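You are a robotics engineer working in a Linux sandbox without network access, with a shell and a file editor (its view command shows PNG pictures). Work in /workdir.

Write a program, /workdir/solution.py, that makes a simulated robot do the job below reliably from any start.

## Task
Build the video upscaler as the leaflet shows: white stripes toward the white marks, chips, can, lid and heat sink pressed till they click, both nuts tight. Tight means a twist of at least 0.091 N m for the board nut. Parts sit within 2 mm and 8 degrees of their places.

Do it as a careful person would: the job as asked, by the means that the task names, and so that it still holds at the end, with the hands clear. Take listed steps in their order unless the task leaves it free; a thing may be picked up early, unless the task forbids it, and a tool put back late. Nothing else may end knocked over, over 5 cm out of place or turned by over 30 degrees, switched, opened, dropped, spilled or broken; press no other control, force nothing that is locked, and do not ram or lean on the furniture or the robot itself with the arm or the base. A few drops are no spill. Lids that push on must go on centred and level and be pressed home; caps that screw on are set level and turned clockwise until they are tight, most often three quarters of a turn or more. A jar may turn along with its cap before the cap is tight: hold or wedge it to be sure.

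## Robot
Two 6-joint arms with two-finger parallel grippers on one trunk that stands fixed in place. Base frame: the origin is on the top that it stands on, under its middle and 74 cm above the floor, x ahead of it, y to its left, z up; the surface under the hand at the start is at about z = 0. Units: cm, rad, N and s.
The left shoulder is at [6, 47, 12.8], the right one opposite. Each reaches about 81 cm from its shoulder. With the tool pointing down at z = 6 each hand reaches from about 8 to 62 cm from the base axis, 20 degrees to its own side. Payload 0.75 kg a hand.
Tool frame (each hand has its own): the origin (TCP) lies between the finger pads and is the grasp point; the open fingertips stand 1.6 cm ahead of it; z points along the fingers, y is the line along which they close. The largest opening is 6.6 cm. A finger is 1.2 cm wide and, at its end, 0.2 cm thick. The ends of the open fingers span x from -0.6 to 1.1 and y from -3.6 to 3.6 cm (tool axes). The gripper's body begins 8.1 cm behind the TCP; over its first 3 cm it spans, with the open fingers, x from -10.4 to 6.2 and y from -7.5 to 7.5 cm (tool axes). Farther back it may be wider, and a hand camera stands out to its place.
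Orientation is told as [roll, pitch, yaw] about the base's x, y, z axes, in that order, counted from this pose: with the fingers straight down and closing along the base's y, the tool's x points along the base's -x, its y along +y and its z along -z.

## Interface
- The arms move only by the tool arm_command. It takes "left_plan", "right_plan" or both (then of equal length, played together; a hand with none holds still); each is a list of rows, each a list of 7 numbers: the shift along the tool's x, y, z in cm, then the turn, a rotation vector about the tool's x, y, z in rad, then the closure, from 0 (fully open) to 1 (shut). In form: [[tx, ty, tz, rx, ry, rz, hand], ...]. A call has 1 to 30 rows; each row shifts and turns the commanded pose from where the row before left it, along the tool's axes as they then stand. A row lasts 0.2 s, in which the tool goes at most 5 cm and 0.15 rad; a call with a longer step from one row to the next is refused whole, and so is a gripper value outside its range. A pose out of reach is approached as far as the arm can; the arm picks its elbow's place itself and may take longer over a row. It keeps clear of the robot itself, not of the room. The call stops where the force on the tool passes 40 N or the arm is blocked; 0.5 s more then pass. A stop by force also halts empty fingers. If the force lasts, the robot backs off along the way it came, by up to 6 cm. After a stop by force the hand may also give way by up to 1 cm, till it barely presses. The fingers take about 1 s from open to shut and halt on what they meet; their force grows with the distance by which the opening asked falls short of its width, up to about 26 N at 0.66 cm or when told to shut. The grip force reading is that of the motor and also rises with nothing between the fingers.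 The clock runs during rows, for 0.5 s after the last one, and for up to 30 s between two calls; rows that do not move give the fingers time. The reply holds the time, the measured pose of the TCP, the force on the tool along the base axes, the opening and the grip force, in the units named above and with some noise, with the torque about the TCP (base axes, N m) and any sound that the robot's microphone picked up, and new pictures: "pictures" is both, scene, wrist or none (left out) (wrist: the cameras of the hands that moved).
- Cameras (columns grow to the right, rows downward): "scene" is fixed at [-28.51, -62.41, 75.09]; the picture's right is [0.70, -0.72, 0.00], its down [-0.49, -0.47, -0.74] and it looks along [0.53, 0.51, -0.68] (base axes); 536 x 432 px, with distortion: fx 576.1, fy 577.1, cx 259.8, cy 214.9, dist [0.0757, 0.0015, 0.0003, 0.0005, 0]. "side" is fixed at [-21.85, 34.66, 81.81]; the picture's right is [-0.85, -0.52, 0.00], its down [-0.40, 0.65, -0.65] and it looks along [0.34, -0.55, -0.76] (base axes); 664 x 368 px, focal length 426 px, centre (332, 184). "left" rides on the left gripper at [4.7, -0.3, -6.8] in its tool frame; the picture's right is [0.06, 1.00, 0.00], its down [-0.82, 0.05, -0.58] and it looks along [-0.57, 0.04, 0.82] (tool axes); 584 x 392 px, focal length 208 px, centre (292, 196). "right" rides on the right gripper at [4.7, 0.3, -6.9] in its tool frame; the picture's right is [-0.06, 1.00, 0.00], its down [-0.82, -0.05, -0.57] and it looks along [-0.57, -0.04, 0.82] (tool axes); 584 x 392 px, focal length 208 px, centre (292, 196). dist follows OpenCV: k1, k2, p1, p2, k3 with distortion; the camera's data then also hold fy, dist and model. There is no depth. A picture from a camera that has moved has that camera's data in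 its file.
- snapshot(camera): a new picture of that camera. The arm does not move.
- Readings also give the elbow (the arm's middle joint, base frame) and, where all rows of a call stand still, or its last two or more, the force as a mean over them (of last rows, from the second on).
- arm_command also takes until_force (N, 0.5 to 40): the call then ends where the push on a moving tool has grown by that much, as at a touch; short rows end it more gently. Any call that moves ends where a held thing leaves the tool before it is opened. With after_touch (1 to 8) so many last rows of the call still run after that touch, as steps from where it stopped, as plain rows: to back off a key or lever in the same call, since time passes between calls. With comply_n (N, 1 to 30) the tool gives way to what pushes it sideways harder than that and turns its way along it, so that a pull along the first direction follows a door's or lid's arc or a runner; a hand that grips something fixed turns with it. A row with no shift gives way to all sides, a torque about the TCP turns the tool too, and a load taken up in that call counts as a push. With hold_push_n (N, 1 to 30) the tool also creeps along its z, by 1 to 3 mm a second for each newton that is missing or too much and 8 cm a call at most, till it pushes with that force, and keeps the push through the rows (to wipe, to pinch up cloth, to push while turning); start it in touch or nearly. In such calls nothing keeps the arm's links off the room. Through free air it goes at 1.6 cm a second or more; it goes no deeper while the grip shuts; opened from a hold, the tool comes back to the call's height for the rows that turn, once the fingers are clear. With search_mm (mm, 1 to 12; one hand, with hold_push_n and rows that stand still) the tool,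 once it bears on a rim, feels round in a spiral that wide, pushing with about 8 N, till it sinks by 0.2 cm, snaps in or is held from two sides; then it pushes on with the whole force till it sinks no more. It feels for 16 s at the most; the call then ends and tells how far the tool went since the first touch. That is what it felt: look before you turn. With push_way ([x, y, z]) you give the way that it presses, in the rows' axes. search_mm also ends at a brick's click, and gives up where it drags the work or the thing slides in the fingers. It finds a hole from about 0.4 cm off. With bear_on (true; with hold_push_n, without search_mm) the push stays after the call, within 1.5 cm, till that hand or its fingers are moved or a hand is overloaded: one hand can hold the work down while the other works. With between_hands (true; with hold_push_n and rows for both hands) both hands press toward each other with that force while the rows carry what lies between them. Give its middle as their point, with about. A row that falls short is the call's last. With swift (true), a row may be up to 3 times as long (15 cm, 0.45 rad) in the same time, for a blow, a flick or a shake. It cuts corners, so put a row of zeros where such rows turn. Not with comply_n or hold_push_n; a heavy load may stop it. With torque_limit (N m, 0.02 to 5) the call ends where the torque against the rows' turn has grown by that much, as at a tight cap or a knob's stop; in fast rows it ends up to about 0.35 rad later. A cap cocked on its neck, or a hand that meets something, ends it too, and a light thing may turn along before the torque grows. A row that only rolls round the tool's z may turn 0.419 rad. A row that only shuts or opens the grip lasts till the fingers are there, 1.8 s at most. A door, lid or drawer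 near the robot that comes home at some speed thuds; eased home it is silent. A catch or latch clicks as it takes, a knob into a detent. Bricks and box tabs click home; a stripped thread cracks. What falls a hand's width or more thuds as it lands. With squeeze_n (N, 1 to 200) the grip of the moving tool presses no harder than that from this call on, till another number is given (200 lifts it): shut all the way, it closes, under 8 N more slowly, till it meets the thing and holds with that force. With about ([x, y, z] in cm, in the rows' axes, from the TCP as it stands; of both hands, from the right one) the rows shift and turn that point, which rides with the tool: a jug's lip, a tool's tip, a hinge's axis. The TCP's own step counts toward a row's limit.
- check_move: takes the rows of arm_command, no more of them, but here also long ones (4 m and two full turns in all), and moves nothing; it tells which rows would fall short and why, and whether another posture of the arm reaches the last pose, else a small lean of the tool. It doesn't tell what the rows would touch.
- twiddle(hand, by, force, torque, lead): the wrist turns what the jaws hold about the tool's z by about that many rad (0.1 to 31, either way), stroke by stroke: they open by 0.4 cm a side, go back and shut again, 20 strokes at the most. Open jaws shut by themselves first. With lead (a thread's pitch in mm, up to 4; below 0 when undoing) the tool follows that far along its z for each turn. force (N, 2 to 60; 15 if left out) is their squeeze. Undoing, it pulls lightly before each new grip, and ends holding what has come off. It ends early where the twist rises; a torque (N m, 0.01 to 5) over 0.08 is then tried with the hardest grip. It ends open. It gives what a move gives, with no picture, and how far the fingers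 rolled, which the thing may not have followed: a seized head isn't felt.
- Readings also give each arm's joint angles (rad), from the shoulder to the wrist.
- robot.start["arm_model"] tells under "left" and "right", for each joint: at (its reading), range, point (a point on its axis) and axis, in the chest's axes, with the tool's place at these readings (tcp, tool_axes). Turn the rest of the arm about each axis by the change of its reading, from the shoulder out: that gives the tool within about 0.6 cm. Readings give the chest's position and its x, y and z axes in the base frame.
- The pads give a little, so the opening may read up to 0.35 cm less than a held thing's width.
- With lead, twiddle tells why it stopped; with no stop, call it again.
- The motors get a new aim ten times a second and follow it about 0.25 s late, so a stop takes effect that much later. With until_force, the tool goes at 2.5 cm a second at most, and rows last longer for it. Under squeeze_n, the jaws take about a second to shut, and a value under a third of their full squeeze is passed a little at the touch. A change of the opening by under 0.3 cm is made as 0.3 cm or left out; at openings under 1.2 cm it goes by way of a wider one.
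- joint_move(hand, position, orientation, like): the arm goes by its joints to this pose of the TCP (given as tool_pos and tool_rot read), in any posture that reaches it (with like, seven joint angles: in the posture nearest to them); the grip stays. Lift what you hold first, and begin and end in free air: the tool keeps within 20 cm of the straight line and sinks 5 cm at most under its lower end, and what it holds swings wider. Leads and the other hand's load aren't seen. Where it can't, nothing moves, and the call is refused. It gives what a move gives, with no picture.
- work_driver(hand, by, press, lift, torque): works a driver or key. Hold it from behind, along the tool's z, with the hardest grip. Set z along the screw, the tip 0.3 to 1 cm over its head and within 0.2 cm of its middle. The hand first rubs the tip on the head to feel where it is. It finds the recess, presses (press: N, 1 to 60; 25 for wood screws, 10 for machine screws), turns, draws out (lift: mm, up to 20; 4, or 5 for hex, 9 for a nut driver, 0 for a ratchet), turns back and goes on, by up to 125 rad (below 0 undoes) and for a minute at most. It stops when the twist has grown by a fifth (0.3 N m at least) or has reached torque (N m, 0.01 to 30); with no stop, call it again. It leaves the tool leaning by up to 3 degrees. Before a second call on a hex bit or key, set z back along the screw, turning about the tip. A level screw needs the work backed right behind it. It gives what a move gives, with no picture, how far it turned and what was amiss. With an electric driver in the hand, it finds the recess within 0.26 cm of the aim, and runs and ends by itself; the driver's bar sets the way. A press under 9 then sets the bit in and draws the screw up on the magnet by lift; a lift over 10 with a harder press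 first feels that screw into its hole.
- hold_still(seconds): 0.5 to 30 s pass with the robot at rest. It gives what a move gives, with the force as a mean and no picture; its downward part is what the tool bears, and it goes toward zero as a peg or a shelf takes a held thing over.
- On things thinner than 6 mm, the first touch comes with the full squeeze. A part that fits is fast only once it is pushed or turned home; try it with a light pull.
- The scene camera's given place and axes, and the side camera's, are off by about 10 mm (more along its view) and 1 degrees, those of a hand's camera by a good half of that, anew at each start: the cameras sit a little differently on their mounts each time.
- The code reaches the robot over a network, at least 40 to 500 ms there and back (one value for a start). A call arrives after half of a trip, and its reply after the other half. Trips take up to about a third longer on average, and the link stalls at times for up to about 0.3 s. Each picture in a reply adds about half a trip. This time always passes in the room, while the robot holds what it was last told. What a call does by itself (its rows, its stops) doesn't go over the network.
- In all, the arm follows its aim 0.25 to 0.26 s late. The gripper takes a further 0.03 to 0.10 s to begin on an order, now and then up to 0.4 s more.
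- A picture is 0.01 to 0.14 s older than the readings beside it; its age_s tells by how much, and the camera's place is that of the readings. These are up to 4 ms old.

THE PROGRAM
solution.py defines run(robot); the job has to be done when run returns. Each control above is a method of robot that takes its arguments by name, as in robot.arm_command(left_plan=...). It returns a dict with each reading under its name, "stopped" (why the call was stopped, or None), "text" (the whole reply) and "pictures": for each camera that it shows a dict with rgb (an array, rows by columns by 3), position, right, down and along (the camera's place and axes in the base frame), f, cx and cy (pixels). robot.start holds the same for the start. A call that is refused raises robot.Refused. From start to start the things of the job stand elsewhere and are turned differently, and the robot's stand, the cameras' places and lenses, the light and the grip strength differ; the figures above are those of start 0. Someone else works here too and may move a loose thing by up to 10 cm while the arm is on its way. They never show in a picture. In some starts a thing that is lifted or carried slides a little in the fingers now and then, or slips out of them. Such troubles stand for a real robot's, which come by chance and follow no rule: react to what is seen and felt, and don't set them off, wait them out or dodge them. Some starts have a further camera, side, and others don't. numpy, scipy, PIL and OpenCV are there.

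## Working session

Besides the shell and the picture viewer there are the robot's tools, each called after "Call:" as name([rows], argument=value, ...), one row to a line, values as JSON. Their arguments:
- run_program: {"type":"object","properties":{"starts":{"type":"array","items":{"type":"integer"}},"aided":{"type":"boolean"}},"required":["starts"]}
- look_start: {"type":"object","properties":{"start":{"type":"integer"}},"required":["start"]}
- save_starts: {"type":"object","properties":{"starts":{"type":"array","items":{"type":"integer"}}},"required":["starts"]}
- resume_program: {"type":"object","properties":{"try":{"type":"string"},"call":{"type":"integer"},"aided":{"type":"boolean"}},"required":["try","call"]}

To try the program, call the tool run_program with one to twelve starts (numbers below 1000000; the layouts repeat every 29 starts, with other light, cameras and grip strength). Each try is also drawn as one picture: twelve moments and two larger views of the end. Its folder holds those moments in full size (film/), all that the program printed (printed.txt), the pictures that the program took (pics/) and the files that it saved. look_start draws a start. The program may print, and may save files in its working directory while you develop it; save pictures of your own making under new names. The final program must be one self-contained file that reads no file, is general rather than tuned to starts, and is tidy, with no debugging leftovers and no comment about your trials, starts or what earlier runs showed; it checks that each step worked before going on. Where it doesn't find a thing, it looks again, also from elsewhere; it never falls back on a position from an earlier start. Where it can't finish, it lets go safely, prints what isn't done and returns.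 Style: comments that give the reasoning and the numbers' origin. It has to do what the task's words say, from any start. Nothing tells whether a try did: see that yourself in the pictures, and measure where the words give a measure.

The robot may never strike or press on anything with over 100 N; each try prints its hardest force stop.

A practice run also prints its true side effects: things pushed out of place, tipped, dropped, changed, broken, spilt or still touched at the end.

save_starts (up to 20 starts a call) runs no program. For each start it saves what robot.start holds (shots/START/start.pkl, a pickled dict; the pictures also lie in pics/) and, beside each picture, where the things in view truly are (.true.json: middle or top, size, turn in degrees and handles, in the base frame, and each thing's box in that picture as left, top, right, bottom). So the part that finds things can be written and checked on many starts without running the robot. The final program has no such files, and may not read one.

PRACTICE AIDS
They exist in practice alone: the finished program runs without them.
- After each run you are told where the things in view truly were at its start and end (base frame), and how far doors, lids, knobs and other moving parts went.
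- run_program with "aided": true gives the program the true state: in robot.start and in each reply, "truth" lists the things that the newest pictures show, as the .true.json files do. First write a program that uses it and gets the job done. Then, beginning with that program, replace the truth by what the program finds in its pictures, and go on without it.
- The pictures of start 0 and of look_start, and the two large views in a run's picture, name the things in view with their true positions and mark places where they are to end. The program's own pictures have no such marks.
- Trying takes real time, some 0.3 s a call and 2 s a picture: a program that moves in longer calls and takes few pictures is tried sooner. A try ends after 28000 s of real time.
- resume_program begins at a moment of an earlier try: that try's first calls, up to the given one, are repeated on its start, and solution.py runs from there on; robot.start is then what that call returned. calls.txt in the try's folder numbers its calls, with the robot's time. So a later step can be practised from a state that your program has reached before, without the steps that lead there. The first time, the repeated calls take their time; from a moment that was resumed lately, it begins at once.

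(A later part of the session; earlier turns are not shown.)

Call:
run_program(starts=[100,103,105,118], aided=true)

```text
start 100: the program ran to its end; ended at 2208 s after 1750 calls; force stops 1, the hardest at 40 N; side effects: none; picture: runs/030_start100/film.png
truly, at the start (base frame, cm): upscaler board middle [15.5, -0.2, 1.7], turned -85.0 degrees; output board middle [9.9, -30.8, 1.1], turned -102.0 degrees; long scaler chip middle [20.9, -21.7, 1.2], turned -102.0 degrees; frame store chip middle [16.6, -19.7, 1.2], turned -102.0 degrees; frame store chip middle [12.1, -18.8, 1.2], turned -102.0 degrees; clock can middle [7.9, -17.7, 1.3], turned -102.0 degrees; shield lid middle [7.4, -23.8, 0.8], turned -102.0 degrees; heat sink middle [12.9, -24.9, 1.5], turned -102.0 degrees; board nut middle [19.7, -28.6, 1.0], turned -102.0 degrees; board nut middle [18.7, -33.6, 1.0], turned -102.0 degrees; chip tray middle [13.5, -25.2, 0.7], turned -102.0 degrees
truly, at the end (base frame, cm): upscaler board middle [26.5, -19.7, 2.6], turned -97.0 degrees; output board middle [25.9, -26.5, 3.8], turned -97.0 degrees; long scaler chip middle [38.3, -33.8, 0.3], turned -180.0 degrees; frame store chip middle [30.0, -33.9, 0.3], turned -180.0 degrees; frame store chip middle [27.3, -13.5, 2.9], turned -97.0 degrees; clock can middle [22.5, -18.8, 3.5], turned -97.0 degrees; shield lid middle [26.4, -19.5, 2.8], turned -97.0 degrees; heat sink middle [30.7, -21.6, 3.2], turned -97.0 degrees; board nut middle [19.6, -28.5, 1.0], turned -101.0 degrees; board nut middle [30.3, -27.0, 3.6], turned 87.0 degrees; chip tray middle [13.5, -25.2, 0.7], turned -102.0 degrees; leaflet middle [43.0, -5.5, 13.3], turned -80.0 degrees

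start 103: the program ran to its end; ended at 779 s after 484 calls; force stops 0; side effects: up memory is still touched; picture: runs/030_start103/film.png
truly, at the start (base frame, cm): upscaler board middle [16.3, 0.2, 1.7], turned -79.0 degrees; output board middle [8.5, -31.8, 1.1], turned -89.0 degrees; long scaler chip middle [17.4, -20.5, 1.2], turned -89.0 degrees; frame store chip middle [12.7, -19.5, 1.2], turned -89.0 degrees; frame store chip middle [8.1, -19.6, 1.2], turned -89.0 degrees; clock can middle [3.7, -19.4, 1.3], turned -89.0 degrees; shield lid middle [4.6, -25.4, 0.8], turned -89.0 degrees; heat sink middle [10.2, -25.4, 1.5], turned -89.0 degrees; board nut middle [17.6, -27.5, 1.0], turned -89.0 degrees; board nut middle [17.7, -32.7, 1.0], turned -89.0 degrees; chip tray middle [10.8, -25.5, 0.7], turned -89.0 degrees; leaflet middle [41.4, -1.2, 13.3], turned -95.0 degrees
truly, at the end (base frame, cm): upscaler board middle [16.4, 0.2, 1.7], turned -79.0 degrees; output board middle [9.0, -31.5, 1.1], turned -91.0 degrees; long scaler chip middle [19.3, 5.9, 1.9], turned -79.0 degrees; frame store chip middle [16.1, -17.8, 0.7], turned 69.0 degrees; frame store chip middle [29.6, -33.6, 0.3], turned -175.0 degrees; clock can middle [4.5, -19.1, 1.3], turned -91.0 degrees; shield lid middle [5.3, -25.1, 0.8], turned -91.0 degrees; heat sink middle [10.9, -25.1, 1.5], turned -91.0 degrees; board nut middle [18.2, -27.4, 1.0], turned -91.0 degrees; board nut middle [18.2, -32.6, 1.0], turned -91.0 degrees; chip tray middle [11.4, -25.3, 0.7], turned -91.0 degrees; leaflet middle [41.4, -1.2, 13.3], turned -95.0 degrees

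start 105: the program ran to its end; ended at 1966 s after 1647 calls; force stops 0; side effects: none; picture: runs/030_start105/film.png
truly, at the start (base frame, cm): upscaler board middle [16.1, 4.7, 1.7], turned -102.0 degrees; output board middle [11.0, -30.3, 1.1], turned -89.0 degrees; long scaler chip middle [19.7, -18.9, 1.2], turned -89.0 degrees; frame store chip middle [15.1, -18.0, 1.2], turned -89.0 degrees; frame store chip middle [10.5, -18.1, 1.2], turned -89.0 degrees; clock can middle [6.1, -18.0, 1.3], turned -89.0 degrees; shield lid middle [7.1, -24.0, 0.8], turned -89.0 degrees; heat sink middle [12.7, -23.9, 1.5], turned -89.0 degrees; board nut middle [20.1, -25.9, 1.0], turned -89.0 degrees; board nut middle [20.2, -31.1, 1.0], turned -89.0 degrees; chip tray middle [13.3, -24.0, 0.7], turned -89.0 degrees; leaflet middle [42.6, -4.0, 13.3], turned -90.0 degrees
truly, at the end (base frame, cm): upscaler board middle [17.3, -1.0, 1.7], turned -99.0 degrees; output board middle [14.7, -25.6, 1.1], turned -82.0 degrees; long scaler chip middle [22.1, 3.3, 1.9], turned -100.0 degrees; frame store chip middle [18.2, 4.7, 2.2], turned 81.0 degrees; frame store chip middle [14.6, 6.3, 2.2], turned -128.0 degrees; clock can middle [13.2, 0.1, 2.0], turned -99.0 degrees; shield lid middle [17.1, -0.8, 1.8], turned -99.0 degrees; heat sink middle [21.2, -3.1, 2.9], turned -100.0 degrees; board nut middle [20.5, -8.4, 3.4], turned -169.0 degrees; board nut middle [11.9, -7.0, 3.4], turned -168.0 degrees; chip tray middle [14.6, -23.6, 0.7], turned -87.0 degrees; leaflet middle [42.6, -4.0, 13.3], turned -90.0 degrees

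start 118: the program ran to its end; ended at 2327 s after 1663 calls; force stops 0; side effects: none; picture: runs/030_start118/film.png
truly, at the start (base frame, cm): upscaler board middle [18.4, -0.2, 1.7], turned -75.0 degrees; output board middle [10.6, -31.2, 1.1], turned -90.0 degrees; long scaler chip middle [19.6, -20.0, 1.2], turned -90.0 degrees; frame store chip middle [15.0, -19.0, 1.2], turned -90.0 degrees; frame store chip middle [10.4, -19.0, 1.2], turned -90.0 degrees; clock can middle [6.0, -18.8, 1.3], turned -90.0 degrees; shield lid middle [6.8, -24.8, 0.8], turned -90.0 degrees; heat sink middle [12.4, -24.8, 1.5], turned -90.0 degrees; board nut middle [19.8, -27.0, 1.0], turned -90.0 degrees; board nut middle [19.8, -32.2, 1.0], turned -90.0 degrees; chip tray middle [13.0, -25.0, 0.7], turned -90.0 degrees
truly, at the end (base frame, cm): upscaler board middle [18.8, 0.0, 1.7], turned -76.0 degrees; output board middle [33.5, -39.5, 0.7], turned 179.0 degrees; long scaler chip middle [21.5, 5.8, 1.9], turned -76.0 degrees; frame store chip middle [10.7, -2.5, 0.3], turned -89.0 degrees; frame store chip middle [17.3, 6.0, 1.9], turned -76.0 degrees; clock can middle [14.6, -0.6, 2.0], turned -76.0 degrees; shield lid middle [18.5, 0.2, 1.8], turned -76.0 degrees; heat sink middle [23.2, -0.3, 2.9], turned -75.0 degrees; board nut middle [24.7, -5.5, 3.4], turned -145.0 degrees; leaflet middle [41.9, -3.6, 13.3], turned -83.0 degrees; chip tray middle [13.0, -25.1, 0.7], turned -90.0 degrees
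```

```bash
cd /workdir; python3 dev/d2.py 030 | cut -c1-330; tail -12 runs/030_start103/dbg.txt | cut -c1-200
```

```text
## 030_start100
long s d <19,5,2.0 y-85 t0> slid<19,5,3.3 y-85 t3> stopped in row 10 (right hand): the force on the tool passed its limit at 40 N (the readings are from after the stop); the commanded pose is now the measured one<38,-34,0.3 y-180 t0> FAILED
frame  d <15,6,2.1 y-86 t5> DONE
frame  d <11,6,2.0 y-85 t0> slid<11,6,2.9 y-85 t2> slid<11,6,3.1 y-85 t1> FAILED
clock  s <11,-0,3.6 y-85 t1> slid<11,-0,3.3 y-85 t1> DONE
shield d <15,0,2.0 y-85 t0> DONE
heat s s <19,-2,6.2 y-106 t0> DONE
output d <14,-6,2.9 y-106 t0> DONE
board  d  notup<30,-27,3.6 y87 t8> nohold FAILED
board  unseen<30,-27,3.6 y87 t8> unseen unseen FAILED
## 030_start103
long s s <19,5,3.1 y-79 t1> DONE
frame  t <15,-18,0.7 y71 t180> nohold<15,-18,0.7 y70 t180> nohold<15,-18,0.7 y69 t180> FAILED
frame  t <16,-18,0.7 y69 t180> <6,-8,0.3 y-85 t180> notup reach<16,-18,0.7 y69 t180> <30,-34,0.3 y-175 t180> FAILED
## 030_start105
long s d <22,5,2.0 y-97 t0> DONE
frame  t <17,-4,2.1 y88 t148> nohold<15,-4,2.5 y82 t174> DONE
frame  d <18,6,2.2 y82 t180> <14,7,2.1 y-99 t5> short<18,6,2.2 y82 t180> <14,7,2.1 y-99 t7> short FAILED
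clock  d <13,1,2.1 y-97 t0> DONE
shield d <17,0,2.0 y-97 t0> DONE
heat s s <21,-3,5.9 y-99 t1> DONE
output t <11,-28,1.1 y-90 t0> nohold<13,-28,1.1 y-91 t0> nohold<15,-26,1.1 y-82 t0> FAILED
board  d  DONE
board  s <15,-1,6.2 y-100 t0> DONE
## 030_start118
long s s  DONE
frame  d <17,6,2.0 y-75 t0> nohold DONE
frame  t <13,-0,2.0 y-44 t18> nohold<11,-2,0.3 y-89 t0> nohold FAILED
clock  s <14,-1,3.7 y-75 t0> DONE
shield d <18,0,2.0 y-76 t0> DONE
heat s s <23,-0,5.9 y-76 t0> DONE
output d <21,-11,1.2 y-79 t16> notup<33,-40,0.7 y179 t0> nohold<34,-40,0.7 y179 t0> FAILED
board  s <21,0,6.3 y-76 t0> DONE
board  d <18,-8,2.1 y-97 t90> notup<30,-32,0.7 y180 t90> slid<16,-7,5.1 y-166 t90> FAILED
    ~~~~~~~^^^^^^^^^^^^^^^^^^^^^^^^^^^^^^^^^^^^^^^^^^^^^^^^^^^^^^
  File "solution.py", line 943, in go
    if not self.arm.travel(*way, target):
           ~~~~~~~~~~~~~~~^^^^^^^^^^^^^^
  File "solution.py", line 427, in travel
    before, q = q, self.joints_for(moved(start, twist * k / n), q)
                   ~~~~~~~~~~~~~~~^^^^^^^^^^^^^^^^^^^^^^^^^^^^^^^^
  File "solution.py", line 386, in joints_for
    raise Trouble("a pose is out of reach")
<run_path>.Trouble: a pose is out of reach

END 779.2
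```

```bash
cd /workdir; for s in 100 103 105 118; do echo "#$s"; grep -E '^(==| changes|  fetch| laid|  SHORT)' runs/030_start$s/dbg.txt | awk '/^==/{printf "\n%s ",substr($2,1,5);next}/fetch/{printf "%s%s:%s ",($3=="True"?"B":""),$2,$4;next}/changes/{s=$0;gsub(/ +/," ",s);printf "\n   %s\n     ",substr(s,10,100);next}{printf "%s; ",$0}' | sed 's/[0-9.]*:0.0 /./g' | grep -v '^ *$'; done
```

```text
#100
long 
   23 [20.3 5.7 2. ] -82 | 16 [ 22.4 -22.1 0.7] 78 | 10 [-8.7 5.6 0.7] -75 | 6 [-3.1 12.8 0.7] 82
     .....2.25:1.43 2.03:1.43  laid 30.5 -34.0 1.43;  laid 39.0 -34.0 1.43;   SHORT [ 39.757 -31.43    9.194] [-0.046 -0.029 -0.927 -0.01   0.021 -0.006]; 
frame   SHORT [16.19   5.382  7.517] [-0.13  -0.46  -0.693 -0.023  0.002  0.001]; 
   25 [16.3 6.1 2. ] -78 | 8 [ 13.3 -19.2 0.7] 77
     ....2.47:1.43 2.25:1.43  laid 30.0 -34.0 1.43; 
frame 
   15 [12.2 6. 2. ] -87 | 8 [ 18. -20.2 0.7] 76
     .....2.25:1.46 2.03:1.46  laid 30.5 -34.0 1.43;  laid 32.0 -27.0 1.43;  laid 30.5 -34.0 1.43; 
clock  laid 32.0 -27.0 1.16;  laid 27.5 -38.5 1.16; 
shiel 
   53 [16.4 0. 2. ] 69 | 5 [-8.5 5.1 0.7] -89 | 1 [ 9.9 -23. 0.7] -62
     ......2.18:3.54 1.96:3.5  laid 31.5 -27.0 2.96; 
heat  laid 31.5 -27.0 1.22; 
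outpu 
   621 [15.1 -6.1 2. ] -17 | 84 [ 11.1 -30.9 0.7] -11
     ...3.54:4.08 3.32:4.08  laid 32.0 -27.0 4.08; 
board 
   56 [19.6 -7. 2. ] -88 | 36 [14.5 -6.8 2. ] -36 | 7 [ 19.9 -33.5 0.7] 81 | 3 [17. -6.1 2. ] -75
     3.9:1.39 3.68:1.39  laid 31.5 -27.0 1.46; 
   2277 [17. 0.3 2. ] 73 | 15 [13.2 -9.5 0.7] -16 | 6 [ 19.8 -33.5 0.7] 78
     ..................
board 
#103
long   SHORT [20.66   5.482  5.357] [ 0.025  0.448  0.678  0.015 -0.003  0.002];  laid 30.0 -34.0 1.51; 
frame 
   83 [ 16.3 -17.8 0.7] 74 | 9 [-7.8 11.1 0.7] -62 | 8 [ 13.9 -19.8 0.7] -88
     .....B.
   198 [ 2. -24.3 0.7] 89 | 171 [ 16.1 -18.9 0.7] 27 | 98 [ 23.1 -24.7 0.7] 88 | 56 [ 10. -32.3 0.7] 6
     ....B.
frame 
   78 [ 7.6 -7.7 0.7] -85 | 9 [ 10. -19.6 0.7] 88 | 8 [-9.8 6.1 0.7] 3
     .......0.51:1.51 0.29:1.51  laid 30.0 -34.0 1.51; 
   92 [ 30.4 -33.7 0.7] 4 | 9 [ 10. -19.6 0.7] 88
     .......0.51:1.48 0.29:1.51 
#105
long   SHORT [21.584  4.39   7.297] [ 0.054 -0.241 -0.863 -0.02   0.008 -0.003]; 
   32 [21.8 5.3 2. ] 86 | 17 [ 20. -18.8 0.7] -87 | 2 [-7.9 10.9 0.7] -64
     .....2.25:1.43 2.03:1.51  laid 30.5 -34.0 1.5; 
frame 
   84 [16.7 -3.5 2. ] 82 | 9 [ 15.2 -18. 0.7] -87 | 2 [21. 5.3 2. ] 81
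     .....2.25:0.49 B.
   74 [15.4 -4.3 2. ] 77 | 9 [ 15.2 -18. 0.7] -88 | 6 [-9.1 3.9 0.7] -89
     .....2.25:1.46 2.03:1.48  laid 30.5 -34.0 1.5; 
frame 
   52 [-9.7 5.1 0.7] -76 | 34 [13.9 7.3 2. ] 84 | 9 [ 10.5 -18.1 0.7] -89
       SHORT [-9.619  4.78   4.85 ] [-11.527  16.7    -3.936  -0.002   0.002   0.077]; 
   53 [-9.7 5.1 0.7] -76 | 25 [13.9 7.1 2. ] 78 | 9 [ 10.5 -18.1 0.7] -89 | 5 [14. 8.9 2. ] -4
       SHORT [-9.61   4.767  4.85 ] [-11.346  17.11   -3.983   0.003   0.002   0.076]; 
clock   SHORT [12.763  0.956  7.405] [-0.092 -0.463 -0.673 -0.014  0.003  0.003]; 
   37 [12.7 1.3 2. ] -88 | 2 [ 6.6 -17.4 0.7] 42
     .....2.4:1.22 2.18:1.22  laid 30.5 -34.0 1.16; 
shiel 
   52 [16.5 0.2 2. ] -15 | 4 [-5.1 11.6 0.7] -65 | 4 [ 7.3 -21.8 0.7] 0 | 3 [17.1 2.7 2. ] -7
     ......2.18:3.66 1.96:3.66  laid 30.5 -34.0 3.55; 
heat  laid 30.5 -34.0 1.22; 
outpu   SHORT [ 12.299 -23.333   9.829] [-0.112 -0.691 -0.453 -0.013  0.003 -0.003]; 
   107 [ 11.2 -28.9 0.7] 3 | 6 [-8.3 12.1 0.7] -67
     ......B.
   134 [ 12. -28.7 0.7] 11
     ............B.
board 
   36 [20.9 -7.1 2. ] 87 | 8 [ 21.8 -24.5 0.7] -82
     3.9:1.41 3.68:1.41  laid 32.0 -35.0 1.39; 
board  laid 32.0 -35.0 1.38; 
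#118
long  laid 31.0 -34.0 1.41; 
frame 
   22 [17.9 6.1 2. ] -76 | 8 [ 11.5 -19.3 0.7] 88 | 4 [-8.8 5.1 0.7] -65
     .....2.25:2.09 2.03:2.09 
   27 [18. 6. 2.] -76 | 9 [ 11.5 -19.3 0.7] 88 | 6 [-8.7 5. 0.7] -65
     ...2.69:1.41 2.47:1.41  laid 31.0 -34.0 1.41; 
frame   SHORT [14.179  4.351  9.551] [-0.085 -0.377 -0.735 -0.017  0.003 -0.   ]; 
   70 [14. -0.3 2. ] -64 | 30 [-9.6 10.6 0.7] -60 | 9 [ 16.2 -19.4 0.7] -88 | 5 [-4.6 8.7 0.7] -61
     ........B.
   87 [12.1 -2.3 0.8] 88 | 45 [-9.5 10.5 0.7] -61 | 14 [-1. 12.3 0.7] -60 | 9 [ 16.2 -19.4 0.7] -88
     ......B.
clock  laid 31.0 -34.0 1.18; 
shiel 
   67 [19.9 -0. 2. ] -82 | 6 [ 7.5 -25.9 0.7] -23 | 1 [ 9.6 -25. 0.7] -89
     .....2.4:2.93 2.18:3.0  laid 31.0 -34.0 2.93; 
heat  laid 31.0 -34.0 1.22; 
outpu 
   449 [ 22.4 -11.3 0.8] 12 | 86 [ 11.7 -31.2 0.7] 0
     .....1.93:4.07 1.71:4.07  laid 31.0 -34.0 4.07; 
   240 [ 33.4 -37.7 0.7] -89 | 86 [ 11.7 -31.2 0.7] 0 | 27 [-9.7 11.1 0.7] -61
     ........B.
board  laid 31.0 -32.0 1.37; 
board 
   44 [19.1 -8. 2. ] -84 | 8 [ 20.8 -31.9 0.7] 85
     ......2.58:1.1 2.36:1.14  laid 31.0 -32.0 1.14; 
   51 [ 31.2 -31.7 0.7] 78 | 8 [ 20.8 -31.9 0.7] 85
     ........0.84:1.37 0.62:1.37  laid 31.0 -32.0 1.37;  laid 41.5 -36.0 1.41; 
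```

```bash
cd /workdir && ls && wc -l src/* && cat mk.sh && cat src/e_job.py
```

```text
dbg.txt
dev
m.png
mk.sh
pics
runs
shots
solution.py
src
src_v24
src_v27
start0
  118 src/a_geo.py
  214 src/b_see.py
  267 src/c_arm.py
  243 src/d_parts.py
  571 src/e_job.py
 1413 total
# dev build: keeps the #DBG lines;  "sh mk.sh final" strips them
if [ "$1" = final ]; then cat src/[a-e]_*.py | grep -v '#DBG' > solution.py; else cat src/[a-e]_*.py "$@" > solution.py; fi
# ----------------------------------------------------------------------------------------- job
@dataclass
class Step:
    """A part's place: its top's middle in the board's frame when it is home (cm)."""
    kind: Kind
    place: tuple
    rim: float  # how much higher it stands where it has missed its seat and rests on top
    entered: float  # below this height it has found its seat

    @property
    def seat(self):
        return level(*self.place)


STEPS = [Step(LONG_CHIP, (-5.0, 4.0, 0.8), 0.44, 0.3),
         Step(FRAME_CHIP, (-6.2, 0.0, 0.8), 0.44, 0.3),
         Step(FRAME_CHIP, (-6.2, -4.0, 0.8), 0.44, 0.3),
         Step(CAN, (-0.4, -4.2, 1.0), 0.44, 0.3),
         Step(LID, (-0.2, -0.2, 0.8), 0.74, 0.4),
         Step(SINK, (1.4, 4.2, 2.6), 1.51, 0.5),
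         Step(OUTPUT, (6.8, 0.0, 2.3), 0.73, 0.2),
         Step(NUT, (6.8, 4.4, 2.16), 0.61, 0.72),
         Step(NUT, (6.8, -4.4, 2.16), 0.61, 0.72)]
TRAY_FLOOR = 0.4  # cm above the bench
CLEAR = 4.7  # cm above the bench: what is carried this high passes over all parts
SPARE = 1.6  # cm by which the fingers open wider than a part
FLAT = [0.3, 0.3, 0, 0, 0, 0.1]  # a fit of place and turn alone
IN_HAND = [0.3, 0.05, 0, 0, 0, 0.003]  # between the fingers, it is free only along them
AHEAD = np.pi / 2  # the hand's yaw with its camera toward the right shoulder
STROKE = 2.4
PITCH = 0.1
TIGHT = 0.091
SIGHTS = [(17, 2), (14, -7), (13, -15), (13, -22), (13, -29), (24, -35)]
MORE_SIGHTS = [(22, -28), (4, -28), (22, -18), (6, -18), (19, -9), (16, 7)]


def over(part, height, back=0.0, off_axis=0.3):
    """The hand over a part, the middle of its fingertips (0.3 cm off its axis) at that height."""
    return part @ hand_at(off_axis - back, 0, height, np.pi)


def in_the_open(part):
    """Not on the leaflet, whose drawings look like the parts, nor against the trunk."""
    x, y = part[:2, 3]
    return (x < 27 or y < -26) and np.hypot(x, y) > 9


def cross_sights(views, poses):
    """Corrects the guessed height of a part to where two cameras' lines of sight meet."""
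    rays = [p[:3, 3] - v.camera[:3, 3] for v, p in zip(views, poses)]
    first, second = (ray / ray[2] for ray in rays)
    apart = first - second
    rise = apart @ (poses[1] - poses[0])[:3, 3] / (apart @ apart)
    # Where they nearly agree, the guess (the tray's height) is as good as the sights, 0.06 cm.
    return shifted(poses[1], second * (rise / 2 if abs(rise) < 0.25 else rise))


def recognise(kind, view, guess, half):
    """The likeness and exact pose of a part close to a guess, its stripe at either end."""
    turns = np.arange(-0.25, 0.26, 0.05) if kind.symmetry else np.zeros(1)
    if kind.symmetry == 1:
        turns = np.r_[turns, turns + np.pi]
    likeness, part = search_part(kind, view, guess[:3, 3], half, yaw_of(guess) + turns, 0.05)[0]
    part, step = fit_part(kind, [view], part, FLAT)
    print(' recog %.2f %.0f %.2f'%(likeness,step,fit_part.ex),part[:3,3],round(np.degrees(yaw_of(part)),1)) #DBG
    return likeness * (step * kind.mark >= kind.mark ** 2), part


def surely_borne(twists):
    """The mean of the two highest readings, which a single false one cannot carry."""
    return np.mean(sorted([0, 0, *twists])[-2:])


class Builder:
    def __init__(self, robot):
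        self.robot, self.arm = robot, Arm(robot, "right")
        self.board = None
        self.slid = np.zeros(3)  # how far the board has been slid
        self.done = []
        self.scans = []  # the bench as it was before the present part was taken
        self.held = None  # the kind of part in the fingers
        self.taken = None  # where the present part was last taken from
        self.laid = None  # where it has been laid down since
        self.seated = False  # that part has been left in its seat
        self.homes = []  # the heights read at the parts that have clicked home
        self.idle = [0.03] * 3  # the torques read while a nut ran free: the wrist's friction

    def go(self, target, clear=CLEAR):
        """Goes up, across and down, the fingertips at least `clear` above the bench between."""
        far = np.linalg.norm((target - self.arm.tool)[:2, 3]) > 1
        start, end = (shifted(p, (0, 0, max(0, far * (clear + TIP) - p[2, 3])))
                      for p in (self.arm.tool, target))
        # The arm holds back near the trunk, so the way bends round it.
        radii = np.minimum([np.linalg.norm(p[:2, 3]) for p in (start, end)], 15)
        way, count = [], int(np.linalg.norm((end - start)[:2, 3]) / 2.5) + 2
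        for share in np.linspace(0, 1, count):
            point = moved(start, gap_between(end, start) * share)
            least = np.interp(share, (0, 1), radii)
            point[:2, 3] *= max(1, least / np.linalg.norm(point[:2, 3]))
            way.append(point)
        if not self.arm.travel(*way, target):
            raise Trouble(self.arm.reply["stopped"] or "the hand does not get where it should")

    # ---- the board

    def make_room(self):
        """Takes the left hand away where it starts over the work, and the right one there."""
        left = Arm(self.robot, "left")
        if left.tool[1, 3] < 30:
            left.play(left.rows(left.chain.forward(left.q + [0, -0.3, 0.2, 0, 0, 0])))
            left.travel(hand_at(26, 42, 26, 0))
        self.go(hand_at(18, -25, 18, AHEAD))
        self.arm.reset_aim()

    def find_board(self):
        for x, y in ((17, 1), (17, 7), (17, -6), (21, 3), (12, 7), (15, -12)):
            self.go(hand_at(x, y, 13, AHEAD))
            view = self.arm.look()
            board, pads, pixels = search_board(view.rgb, view.camera, (x, y), 12)
            print('find_board',len(pads),to_twist(board)) #DBG
            if len(pads) >= 14:
                self.board = level(*board[:2, 3], BOARD_TOP, yaw_of(board))
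                return view, board, pads, pixels
        raise Trouble("the board is not to be seen")

    def survey(self):
        """Finds the board and, with its pads as marks, how the arm and its camera really stand."""
        arm = self.arm
        arm.offsets, arm.mount, arm.closure = np.zeros(6), MOUNT, 0.0
        view, board, pads, pixels = self.find_board()
        sights, pictures = [(arm.q, pads, pixels)], [view.rgb]
        x, y = max(board[0, 3], 16), min(board[1, 3], 4)
        for dx, dy, z, yaw, lean in ((0, 0, 7, 0, 0), (-2, -4, 6, 0.5, 0.25),
                                     (4, -4, 7, -0.5, -0.25), (4, -8, 12, 0, 0.35),
                                     (-2, -9, 6, -0.3, 0), (3, -1, 9, 0.7, -0.3)):
            arm.travel(hand_at(x + dx, y + dy, z, AHEAD + yaw, lean))
            view = arm.look()
            pictures.append(view.rgb)
            _, pads, pixels = fit_board(view.rgb, view.camera, board, [1, 1, 1, 0.05, 0.05, 0.05])
            if len(pads) < 20:
                _, pads, pixels = search_board(view.rgb, view.camera, board[:2, 3], 3)
            if len(pads) >= 14:
                sights.append((arm.q, pads, pixels))
            board, miss = calibrate(arm, sights, board)
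        found = square_fingers(arm, pictures)
        print('survey',len(sights),round(miss,2),round(found,2),arm.offsets,to_twist(inverse(MOUNT)@arm.mount),to_twist(board)) #DBG
        if len(sights) < 5 or miss > 0.5 or found < 0.3:
            raise Trouble("the pictures of the board do not agree")
        self.board = board

    def approach(self, where, clear=CLEAR):
        """Goes to a pose in the board's frame and measures the board from there.

        What the readings are off by in this posture then cancels. Returns the view.
        """
        # Once fitted, the output board hides the pads around it, so the middle ones must serve.
        sight = over(level(0, where[1, 3] / 2, 0), 4.5) if len(self.done) > 6 else where
        for _ in range(3):
            flat = level(*self.board[:2, 3], BOARD_TOP, yaw_of(self.board))
            self.go(flat @ sight, clear)
            view = self.arm.look()
            spread = [0.5, 0.5, 0.05, 0.003, 0.003, 0.05]
            board, pads, _ = fit_board(view.rgb, view.camera, flat, spread)
            print('  board',len(pads),to_twist(inverse(flat)@board)) #DBG
            if len(pads) >= 7:
                self.board = board
                if sight is not where:
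                    self.go(board @ where, clear)
                    view = self.arm.look()
                return view
            self.find_board()
            if np.linalg.norm((self.board - flat)[:2, 3]) > 2 and self.cramped(np.zeros(3)) > 2.2:
                raise Trouble("the board has been moved out of easy reach")
        raise Trouble("the board is not to be seen from close by")

    def scan(self, places):
        self.arm.closure, views = 0.0, []
        for x, y in places:
            self.go(hand_at(x, y, 13, AHEAD))
            views.append(self.arm.look())
        return views

    def cramped(self, shifts):
        """By how many cm the seats left would be out of easy reach, were the board shifted."""
        seats = carry(self.board, [step.place for step in STEPS[len(self.done):]])
        seats = (seats + shifts[..., None, :])[..., :2]
        # Beyond 55 cm from the shoulder the elbow is nearly straight; the gripper needs 9 cm
        # from the trunk's axis, and 3.5 more allow for the joints' offsets.
        far = np.linalg.norm(seats - self.arm.chain.points[0, :2], axis=-1).max(axis=-1) - 55
        near = 12.5 - np.linalg.norm(seats, axis=-1).min(axis=-1)
        return np.maximum(far, 0) + np.maximum(near, 0)

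    def covered(self, views, shifts):
        """How many square cm of other things the board would run into, were it shifted."""
        middle, yaw, step = self.board[:2, 3], yaw_of(self.board), 0.5
        grid = bench_grid(middle, 24, 0, step)
        free = bare_bench(views, grid) | (draw([(slab(10.6, 7.6), 1)], 24, step, yaw) > 0)
        cells = correlate([np.float32(~free)], [draw([(slab(10.5, 7.5), 1)], 14, step, yaw)])
        i, j = (np.clip(np.round(shifts[..., k] / step).astype(int), -20, 20) + 20 for k in (0, 1))
        return cells[j, i] * step ** 2

    def bring_board_near(self):
        """Where seats are out of easy reach, slides the board as little as will do."""
        shifts = bench_grid((0, 0), 10, 0, 0.5).reshape(-1, 3)
        for _ in range(2):
            if self.cramped(np.zeros(3)) < (2.2 if self.slid.any() else 1.2):
                return
            views = self.scan(SIGHTS[2::-1])
            cost = (self.cramped(shifts) + 0.1 * np.linalg.norm(shifts, axis=1)
                    + 0.2 * self.covered(views, shifts))
            shift = shifts[cost.argmin()]
            print('cramped',self.cramped(np.zeros(3)),self.cramped(shift),self.covered(views,shift),shift) #DBG
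            if np.linalg.norm(shift) < 1:
                return
            self.slide_board(shift)

    def slide_board(self, shift):
        """Slides the board by the header, or by the jack block once that stands over it."""
        arm = self.arm
        width, top = (OUTPUT.width, 2.3) if len(self.done) > 6 else (2.6, 0.8)
        arm.closure = 1 - (width + SPARE) / OPENING
        self.approach(over(level(6.8, 0, top), 2.0))
        before, grasp = self.board, over(self.board @ level(6.8, 0, top), -0.45)
        arm.travel(shifted(grasp, (0, 0, 1.5)), pace=1)
        arm.descend(grasp, 0, 0.6)
        arm.grip(0)
        print('slide gap',arm.gap) #DBG
        if abs(arm.gap - width) < 0.4:
            goal = shifted(arm.tool, shift)
            arm.travel(goal, pace=0.4)
            for _ in range(2):  # the board's friction holds the soft arm back
                print('  slide lag',gap_between(goal, arm.tool)[:3],arm.force) #DBG
                arm.nudge(np.clip(gap_between(goal, arm.tool), -0.8, 0.8) * [1, 1, 0, 0, 0, 0])
        arm.let_go(width + SPARE, 2)
        self.find_board()
        self.slid[:2] += (self.board - before)[:2, 3]

    # ---- the parts

    def on_board(self, points):
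        return np.all(np.abs(carry(inverse(self.board), points)[..., :2]) < (9.8, 6.8), axis=-1)

    def candidates(self, kind, views):
        """Where the views show something like the part off the board, the likeliest first."""
        turns = np.arange(-1.5, 1.6, 0.15) - AHEAD if kind.symmetry else [-AHEAD]
        found = []
        for view in views:
            middle = (*view.camera[:2, 3] + (0, 4), TRAY_FLOOR + kind.stand + kind.tall)
            found += [(likeness, part)
                      for likeness, part in search_part(kind, view, middle, 16, turns)
                      if likeness > kind.least - 0.2 and in_the_open(part)
                      and not self.on_board(part[:3, 3])]
        found.sort(key=lambda f: -f[0])
        print(' cand',kind.name,' | '.join('%.2f %s %d'%(s,P[:2,3].round(1),np.degrees(yaw_of(P))) for s,P in found[:5])) #DBG
        return [part for _, part in found]

    def measure(self, kind, part):
        """Looks closely from two places. Returns the part's pose, or None if it is not there."""
        views, poses = [], []
        self.arm.closure = 1 - (kind.width + SPARE) / OPENING
        for back, height, turn in ((3.5, 3.6, 0.5), (0.0, 2.0, 2.0)):
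            # The gripper is long: till a part is sure, it does not swing round toward the leaflet.
            yaw = np.clip(yaw_of(level(0, 0, 0, AHEAD) @ part), -turn, turn) - AHEAD
            self.go(over(level(*part[:3, 3], yaw), height, back), min(CLEAR, part[2, 3] + height))
            views.append(self.arm.look())
            likeness, part = recognise(kind, views[-1], part, 1.8)
            # The wrist cannot turn far enough for a part that lies the wrong way round.
            if likeness < kind.least - 0.15 or np.cos(yaw_of(part) + AHEAD) < -0.4:
                return None
            poses.append(part)
        likeness, part = recognise(kind, views[-1], cross_sights(views, poses), 0.3)
        # What it lies on tells a low part from a tall one of like outline.
        grounded = -0.35 < part[2, 3] - kind.tall < TRAY_FLOOR + kind.stand + 0.4
        return part if likeness > kind.least and grounded else None

    def find(self, kind):
        """Looks for a part in the tray; then, as it may have been moved, on all the bench."""
        for looks, places, tries in ((kind, [], 2), (on_any_ground(kind), MORE_SIGHTS, 6)):
            self.scans, tried = self.scan(SIGHTS), []
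            for part in self.candidates(looks, self.scans + self.scan(places)):
                if len(tried) < tries and all(np.linalg.norm(part[:2, 3] - p) > 1.5 for p in tried):
                    tried.append(part[:2, 3])
                    part = self.measure(looks, part)
                    if part is not None:
                        return part
        raise Trouble("the %s is not to be seen" % kind.name)

    def check_grip(self, kind):
        """The pads give, so the opening reads short; if it is wider, a rim is pinched as well."""
        if not -0.35 < self.arm.gap - kind.width < 0.08:
            self.held = None
            raise Trouble("the %s is not in the fingers" % kind.name)

    def pick(self, kind, part):
        """Takes a part and lifts it. Returns its pose in the tool's frame."""
        arm = self.arm
        grasp = over(part, -kind.depth, off_axis=0.3 if kind.symmetry else 0.0)
        arm.travel(shifted(grasp, (0, 0, 1.4)), pace=1)
        if arm.descend(grasp, 0, kind.depth + 0.15) > kind.depth / 2:
            raise Trouble("the fingers do not get round the %s" % kind.name)
        arm.grip(0)
        self.check_grip(kind)
        before=part #DBG
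        view = arm.look()
        # The fingers have centred and squared it; the picture tells the rest.
        middle = inverse(part) @ arm.tool @ inverse(over(np.eye(4), 0))
        part, _ = fit_part(kind, [view], part @ level(0, middle[1, 3], 0, yaw_of(middle)), IN_HAND)
        explained=fit_part.ex #DBG
        grip = inverse(arm.tool) @ part
        print(' pick z %.2f'%part[2,3],'closing',to_twist(inverse(before)@part)[[0,1,5]],'held',to_twist(inverse(before)@grasp@grip),round(explained,2),arm.gap) #DBG
        self.held, self.taken = kind, part
        arm.rise(1)
        return grip

    # ---- parts that have slid or slipped out

    def find_stray(self):
        """Where the bench has changed since the part was taken, at half a part's height."""
        grid = bench_grid((16, -13), 27, 0.7, 0.15)
        grid[self.on_board(grid), 2] = BOARD_TOP + 0.6
        # The place that it has left has changed too, and counts only if no other has.
        spots = [(weight * (1 if np.linalg.norm((spot - self.taken)[:2, 3]) > 2 else 0.2), spot)
                 for weight, spot in find_changes(self.scans, self.scan(SIGHTS), grid)
                 if in_the_open(spot)]
        print(' changes',' | '.join('%.0f %s %d'%(s,P[:3,3].round(1),np.degrees(yaw_of(P))) for s,P in sorted(spots,key=lambda s:-s[0])[:4])) #DBG
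        return max(spots + [(2, self.taken)], key=lambda s: s[0])[1]

    def fetch(self, kind):
        """Takes up a stray part however it lies: the jaws shut ever lower till they have it."""
        arm, spot = self.arm, self.find_stray()
        yaw = yaw_of(spot) + np.pi / 2 * (kind.width > kind.length)
        # The gripper's long side keeps away from the trunk, and farther out from the leaflet.
        first = -AHEAD - (2.1 if spot[0, 3] < 20 else 1.05)
        bench = over(level(*spot[:2, 3], 0, first + (yaw - first) % np.pi), 0)
        top = spot[2, 3] + kind.tall + 0.7
        opening, caught = max(kind.width, kind.tall) + SPARE + 0.4, False
        arm.closure = 1 - opening / OPENING
        self.go(shifted(bench, (0, 0, top + 1.2)))
        for height in np.arange(top, 0.1, -0.22):
            borne = arm.descend(bench, height, top) > height + 0.15
            arm.grip(0)
            print('  fetch',round(height,2),borne,arm.gap) #DBG
            if borne or caught and arm.gap > 0.5:
                break
            caught = arm.gap > 0.5  # only by its top edge, so they go a step lower
            arm.grip(opening)
        if not any(-0.35 < arm.gap - size < 0.08 for size in (kind.width, kind.length, kind.tall)):
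            raise Trouble("the fingers do not get hold of the stray %s" % kind.name)
        self.held = kind
        self.lay_down()

    def lay_down(self):
        """Lays the held part on bare bench; crosswise, so it can be taken whichever way round."""
        arm, kind, step = self.arm, self.held, 0.5
        grid = bench_grid((30, -34), 14, 0, step)
        room = step * cv2.distanceTransform(np.uint8(bare_bench(self.scans, grid)), cv2.DIST_L2, 5)
        worth = np.minimum(room, 6.5) - 0.2 * np.linalg.norm(grid - (30, -34, 0), axis=-1)
        x, y, _ = grid.reshape(-1, 3)[worth.argmax()]
        self.go(hand_at(x, y, kind.tall + 1.5, 0), CLEAR + kind.tall)
        arm.descend(hand_at(x, y, 0, 0), 0.1, kind.tall + 1.5)
        across = abs(arm.gap - kind.width) < 0.35
        self.held, self.laid = None, level(x + 0.3, y, kind.tall, np.pi if across else -AHEAD)
        print(' laid',x,y,arm.gap) #DBG
        arm.let_go(arm.gap + SPARE, 3)

    def find_laid(self, kind):
        laid, self.laid = self.laid, None
        views = self.scan(SIGHTS)
        part = self.measure(on_any_ground(kind), laid)
        if part is None:
            raise Trouble("the %s does not lie right side up" % kind.name)
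        self.scans = views
        return part

    def back_off(self):
        """Lays down what the fingers still hold, and gets clear."""
        arm = self.arm
        arm.play(arm.rest(1))
        if self.held and arm.gap > 0.5:
            self.lay_down()
        else:
            self.held = None
            arm.let_go(arm.gap + SPARE, 3)
        arm.reset_aim()
        self.go(hand_at(*SIGHTS[1], 13, AHEAD))

    # ---- fitting

    def insert(self, step, grip):
        """Carries a part to its seat and lowers it till it has entered."""
        arm, kind = self.arm, step.kind
        for dx, dy in ((0, 0), (0, 0), (0, 0.06), (0, -0.06), (0.08, 0), (-0.08, 0)):
            hover = step.seat @ level(0, 0, step.rim + 1.5) @ inverse(grip)
            view = self.approach(hover, CLEAR + kind.tall - kind.depth)
            self.check_grip(kind)
            now, _ = fit_part(kind, [view], arm.tool @ grip, IN_HAND)
            explained=fit_part.ex #DBG
            slip = to_twist(inverse(arm.tool @ grip) @ now)
            print('  in hand',slip[[0,1,5]],round(explained,2),arm.gap) #DBG
            if np.linalg.norm(slip[:2]) > 0.05:
                raise Trouble("the %s has slid in the fingers" % kind.name)
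            goal = self.board @ step.seat @ level(dx, dy, 0) @ inverse(grip)
            height = arm.descend(goal, -0.1, step.rim + 0.15)
            self.check_grip(kind)
            if height < step.entered:
                self.held, self.seated = None, True
                return
            arm.rise(0.8)
        raise Trouble("the %s does not enter its seat" % kind.name)

    def feel(self, step):
        """Rests the shut fingertips on a part. Returns how far above home its top is."""
        arm = self.arm
        self.approach(over(step.seat, 2.0))
        arm.grip(0)
        home = over(self.board @ step.seat, 0)
        arm.travel(shifted(home, (0, 0, 1.5)), pace=0.5)
        return arm.descend(home, -0.35, step.entered + 0.3) - np.mean(self.homes or [0])

    def press(self, step):
        """Presses a part home with the shut fingertips, till it clicks."""
        arm, clicks = self.arm, self.arm.clicks
        height = self.feel(step)
        if not -0.25 < height < step.entered + 0.03:
            self.seated = False
            raise Trouble("the %s is not in its seat" % step.kind.name)
        s='' #DBG
        for _ in range(14):
            if arm.clicks > clicks or arm.force[2] > 33 or not arm.push(3):
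                break
            s+=' (%d %d %d|%.0f)'%(*np.round(-gap_between(over(self.board@step.seat,0),arm.tool)[:3]*100),arm.force[2]) #DBG
        height = arm.tool[2, 3] - over(self.board @ step.seat, 0)[2, 3]
        print('  press',s[-100:],round(height,2),arm.force,arm.clicks-clicks) #DBG
        arm.let_go(0, 2.5)
        # A click may go unheard; a part that lies level with its seat under 33 N is home too.
        if arm.clicks > clicks:
            self.homes.append(height)
        elif height - np.mean(self.homes or [0]) > 0.07:
            raise Trouble("the %s does not click" % step.kind.name)

    def stroke(self, end, twists):
        """Turns the held nut till the wrist reads `end`, and notes the twists that it bears."""
        arm, creeps = self.arm, 0
        while arm.q[5] < end - 0.1 and creeps < 6 and surely_borne(twists) < 1.35 * TIGHT:
            if creeps == 0 and arm.roll(end - arm.q[5], 0.2, torque_limit=0.07):
                self.idle.append(arm.torque)
                twists.clear()
                break
            arm.roll(0.12, 0.12)
            twists.append(arm.twist() - np.median(self.idle))
            print('  creep',len(self.idle),round(end-arm.q[5],2),round(twists[-1],3),round(np.median(self.idle),3),arm.gap) #DBG
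            creeps += 1
            if creeps > 1 and max(twists[-2:]) < TIGHT / 2:
                break

    def turn_nut(self, step):
        """Screws the held nut down stroke by stroke. Returns the twist that it surely took."""
        arm, twists = self.arm, []
        end, height = arm.q[5] + STROKE / 2, arm.tool[2, 3]
        lowest = over(self.board @ step.seat, -NUT.depth)[2, 3]
        s='' #DBG
        for _ in range(26):
            self.check_grip(NUT)
            self.stroke(end, twists)
            if surely_borne(twists) > 1.2 * TIGHT or len(twists) > 15:
                break
            arm.ease()
            s+=' %.0f|'%arm.force[2] #DBG
            arm.grip(2.3)
            arm.roll(end - STROKE - arm.q[5], 0.4)
            height = max(lowest, height - PITCH * STROKE / (2 * np.pi))
            s+='%d'%(100*(arm.tool[2,3]-height)) #DBG
            if abs(arm.tool[2, 3] - height) > 0.15:
                arm.push(2 * np.sign(arm.tool[2, 3] - height))
            arm.grip(0)
        print('  strokes',s) #DBG
        print('  nut',_,arm.tool[:3,3],round(arm.tool[2,3]-lowest,2)) #DBG
        # Fingertips that rub on the output board, 0.4 cm lower, would add to the twist.
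        return surely_borne(twists) * (arm.tool[2, 3] > lowest - 0.3)

    def feel_nut(self, step):
        """Returns how far above home the nut stands on its stud, whose bare tip lies 0.26 lower."""
        height = self.feel(step)
        self.arm.let_go(0, 1.5)
        if not -0.15 < height < step.entered:
            self.seated = False
            raise Trouble("the nut is not on its stud")
        return height

    def retake_nut(self, step):
        arm = self.arm
        height = self.feel_nut(step)
        arm.grip(NUT.width + SPARE)
        arm.descend(over(self.board @ step.seat, height - NUT.depth, off_axis=0), 0.1, 0.9)
        arm.grip(0)

    def tighten(self, step):
        arm = self.arm
        twist = self.turn_nut(step)
        arm.grip(2.5)
        arm.rise(3.5)
        arm.reset_aim()
        height = self.feel_nut(step)
        print('  nut height',round(height,2),round(twist,3)) #DBG
        if height > 0.2 or twist < 1.05 * TIGHT:
            raise Trouble("the nut is not tight: it took %.3f N m" % twist)

    def fit(self, step):
        arm, kind = self.arm, step.kind
        clicks = arm.clicks
        if not self.seated:
            if self.taken is not None and self.laid is None:
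                self.fetch(kind)
            self.bring_board_near()
            grip = self.pick(kind, self.find(kind) if self.laid is None else self.find_laid(kind))
            clicks = arm.clicks
            self.insert(step, grip)
            if kind is not NUT:
                arm.let_go(kind.width + SPARE, kind.depth + 1.8)
        elif kind is NUT:
            self.retake_nut(step)
        if kind is NUT:
            self.tighten(step)
        elif kind is not OUTPUT and arm.clicks == clicks:
            self.press(step)

    def persist(self, action, tries):
        """Runs an action till it works; in between, it lays down what it holds."""
        for attempt in range(tries):
            try:
                if attempt:
                    self.back_off()
                return action()
            except (Trouble, self.robot.Refused) as trouble:
                print("Trouble:", trouble)
                self.arm.look();print('  TRUTH',self.arm.reply['time_s'],[(u['name'][:6],u['centre'],u['yaw'],u['tilt']) for u in self.arm.reply.get('truth',[]) if u['name']==TAG[0] or 'upsc' in u['name']]) #DBG
        raise Trouble("%d tries have failed" % tries)

    def build(self):
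        self.make_room()
        TAG[0]='survey' #DBG
        self.persist(self.survey, 3)
        for step in STEPS:
            TAG[0]=step.kind.name;print('==',step.kind.name,self.arm.reply['time_s']) #DBG
            self.taken, self.laid, self.seated = None, None, False
            self.persist(lambda: self.fit(step), 8)
            self.done.append(step)
        TAG[0]='end' #DBG
        if np.linalg.norm(self.slid) > 3:
            self.persist(lambda: self.slide_board(-self.slid), 3)
        self.go(hand_at(17, -3, 14, AHEAD));self.arm.grip(OPENING);self.arm.look() #DBG

    def withdraw(self):
        if self.held or self.arm.tool[2, 3] < CLEAR + TIP:
            self.back_off()
        self.go(hand_at(18, -25, 18, AHEAD))


def run(robot):
    np.set_printoptions(precision=3,suppress=True,linewidth=200) #DBG
    builder = Builder(robot)
    for action in (builder.build, builder.withdraw):
        try:
            action()
        except (Trouble, robot.Refused) as trouble:
            print("Stopped:", trouble)
        except Exception: import traceback;print(traceback.format_exc()) #DBG
    left = [step.kind.name for step in STEPS[len(builder.done):]]
    print("Not done: " + ", ".join(left) if left else "All parts are fitted.")
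    import pickle;pickle.dump((LOG,builder.board,None,builder.arm.offsets,builder.arm.mount),open('log.pkl','wb')) #DBG
    print('END',builder.arm.reply['time_s']) #DBG
```

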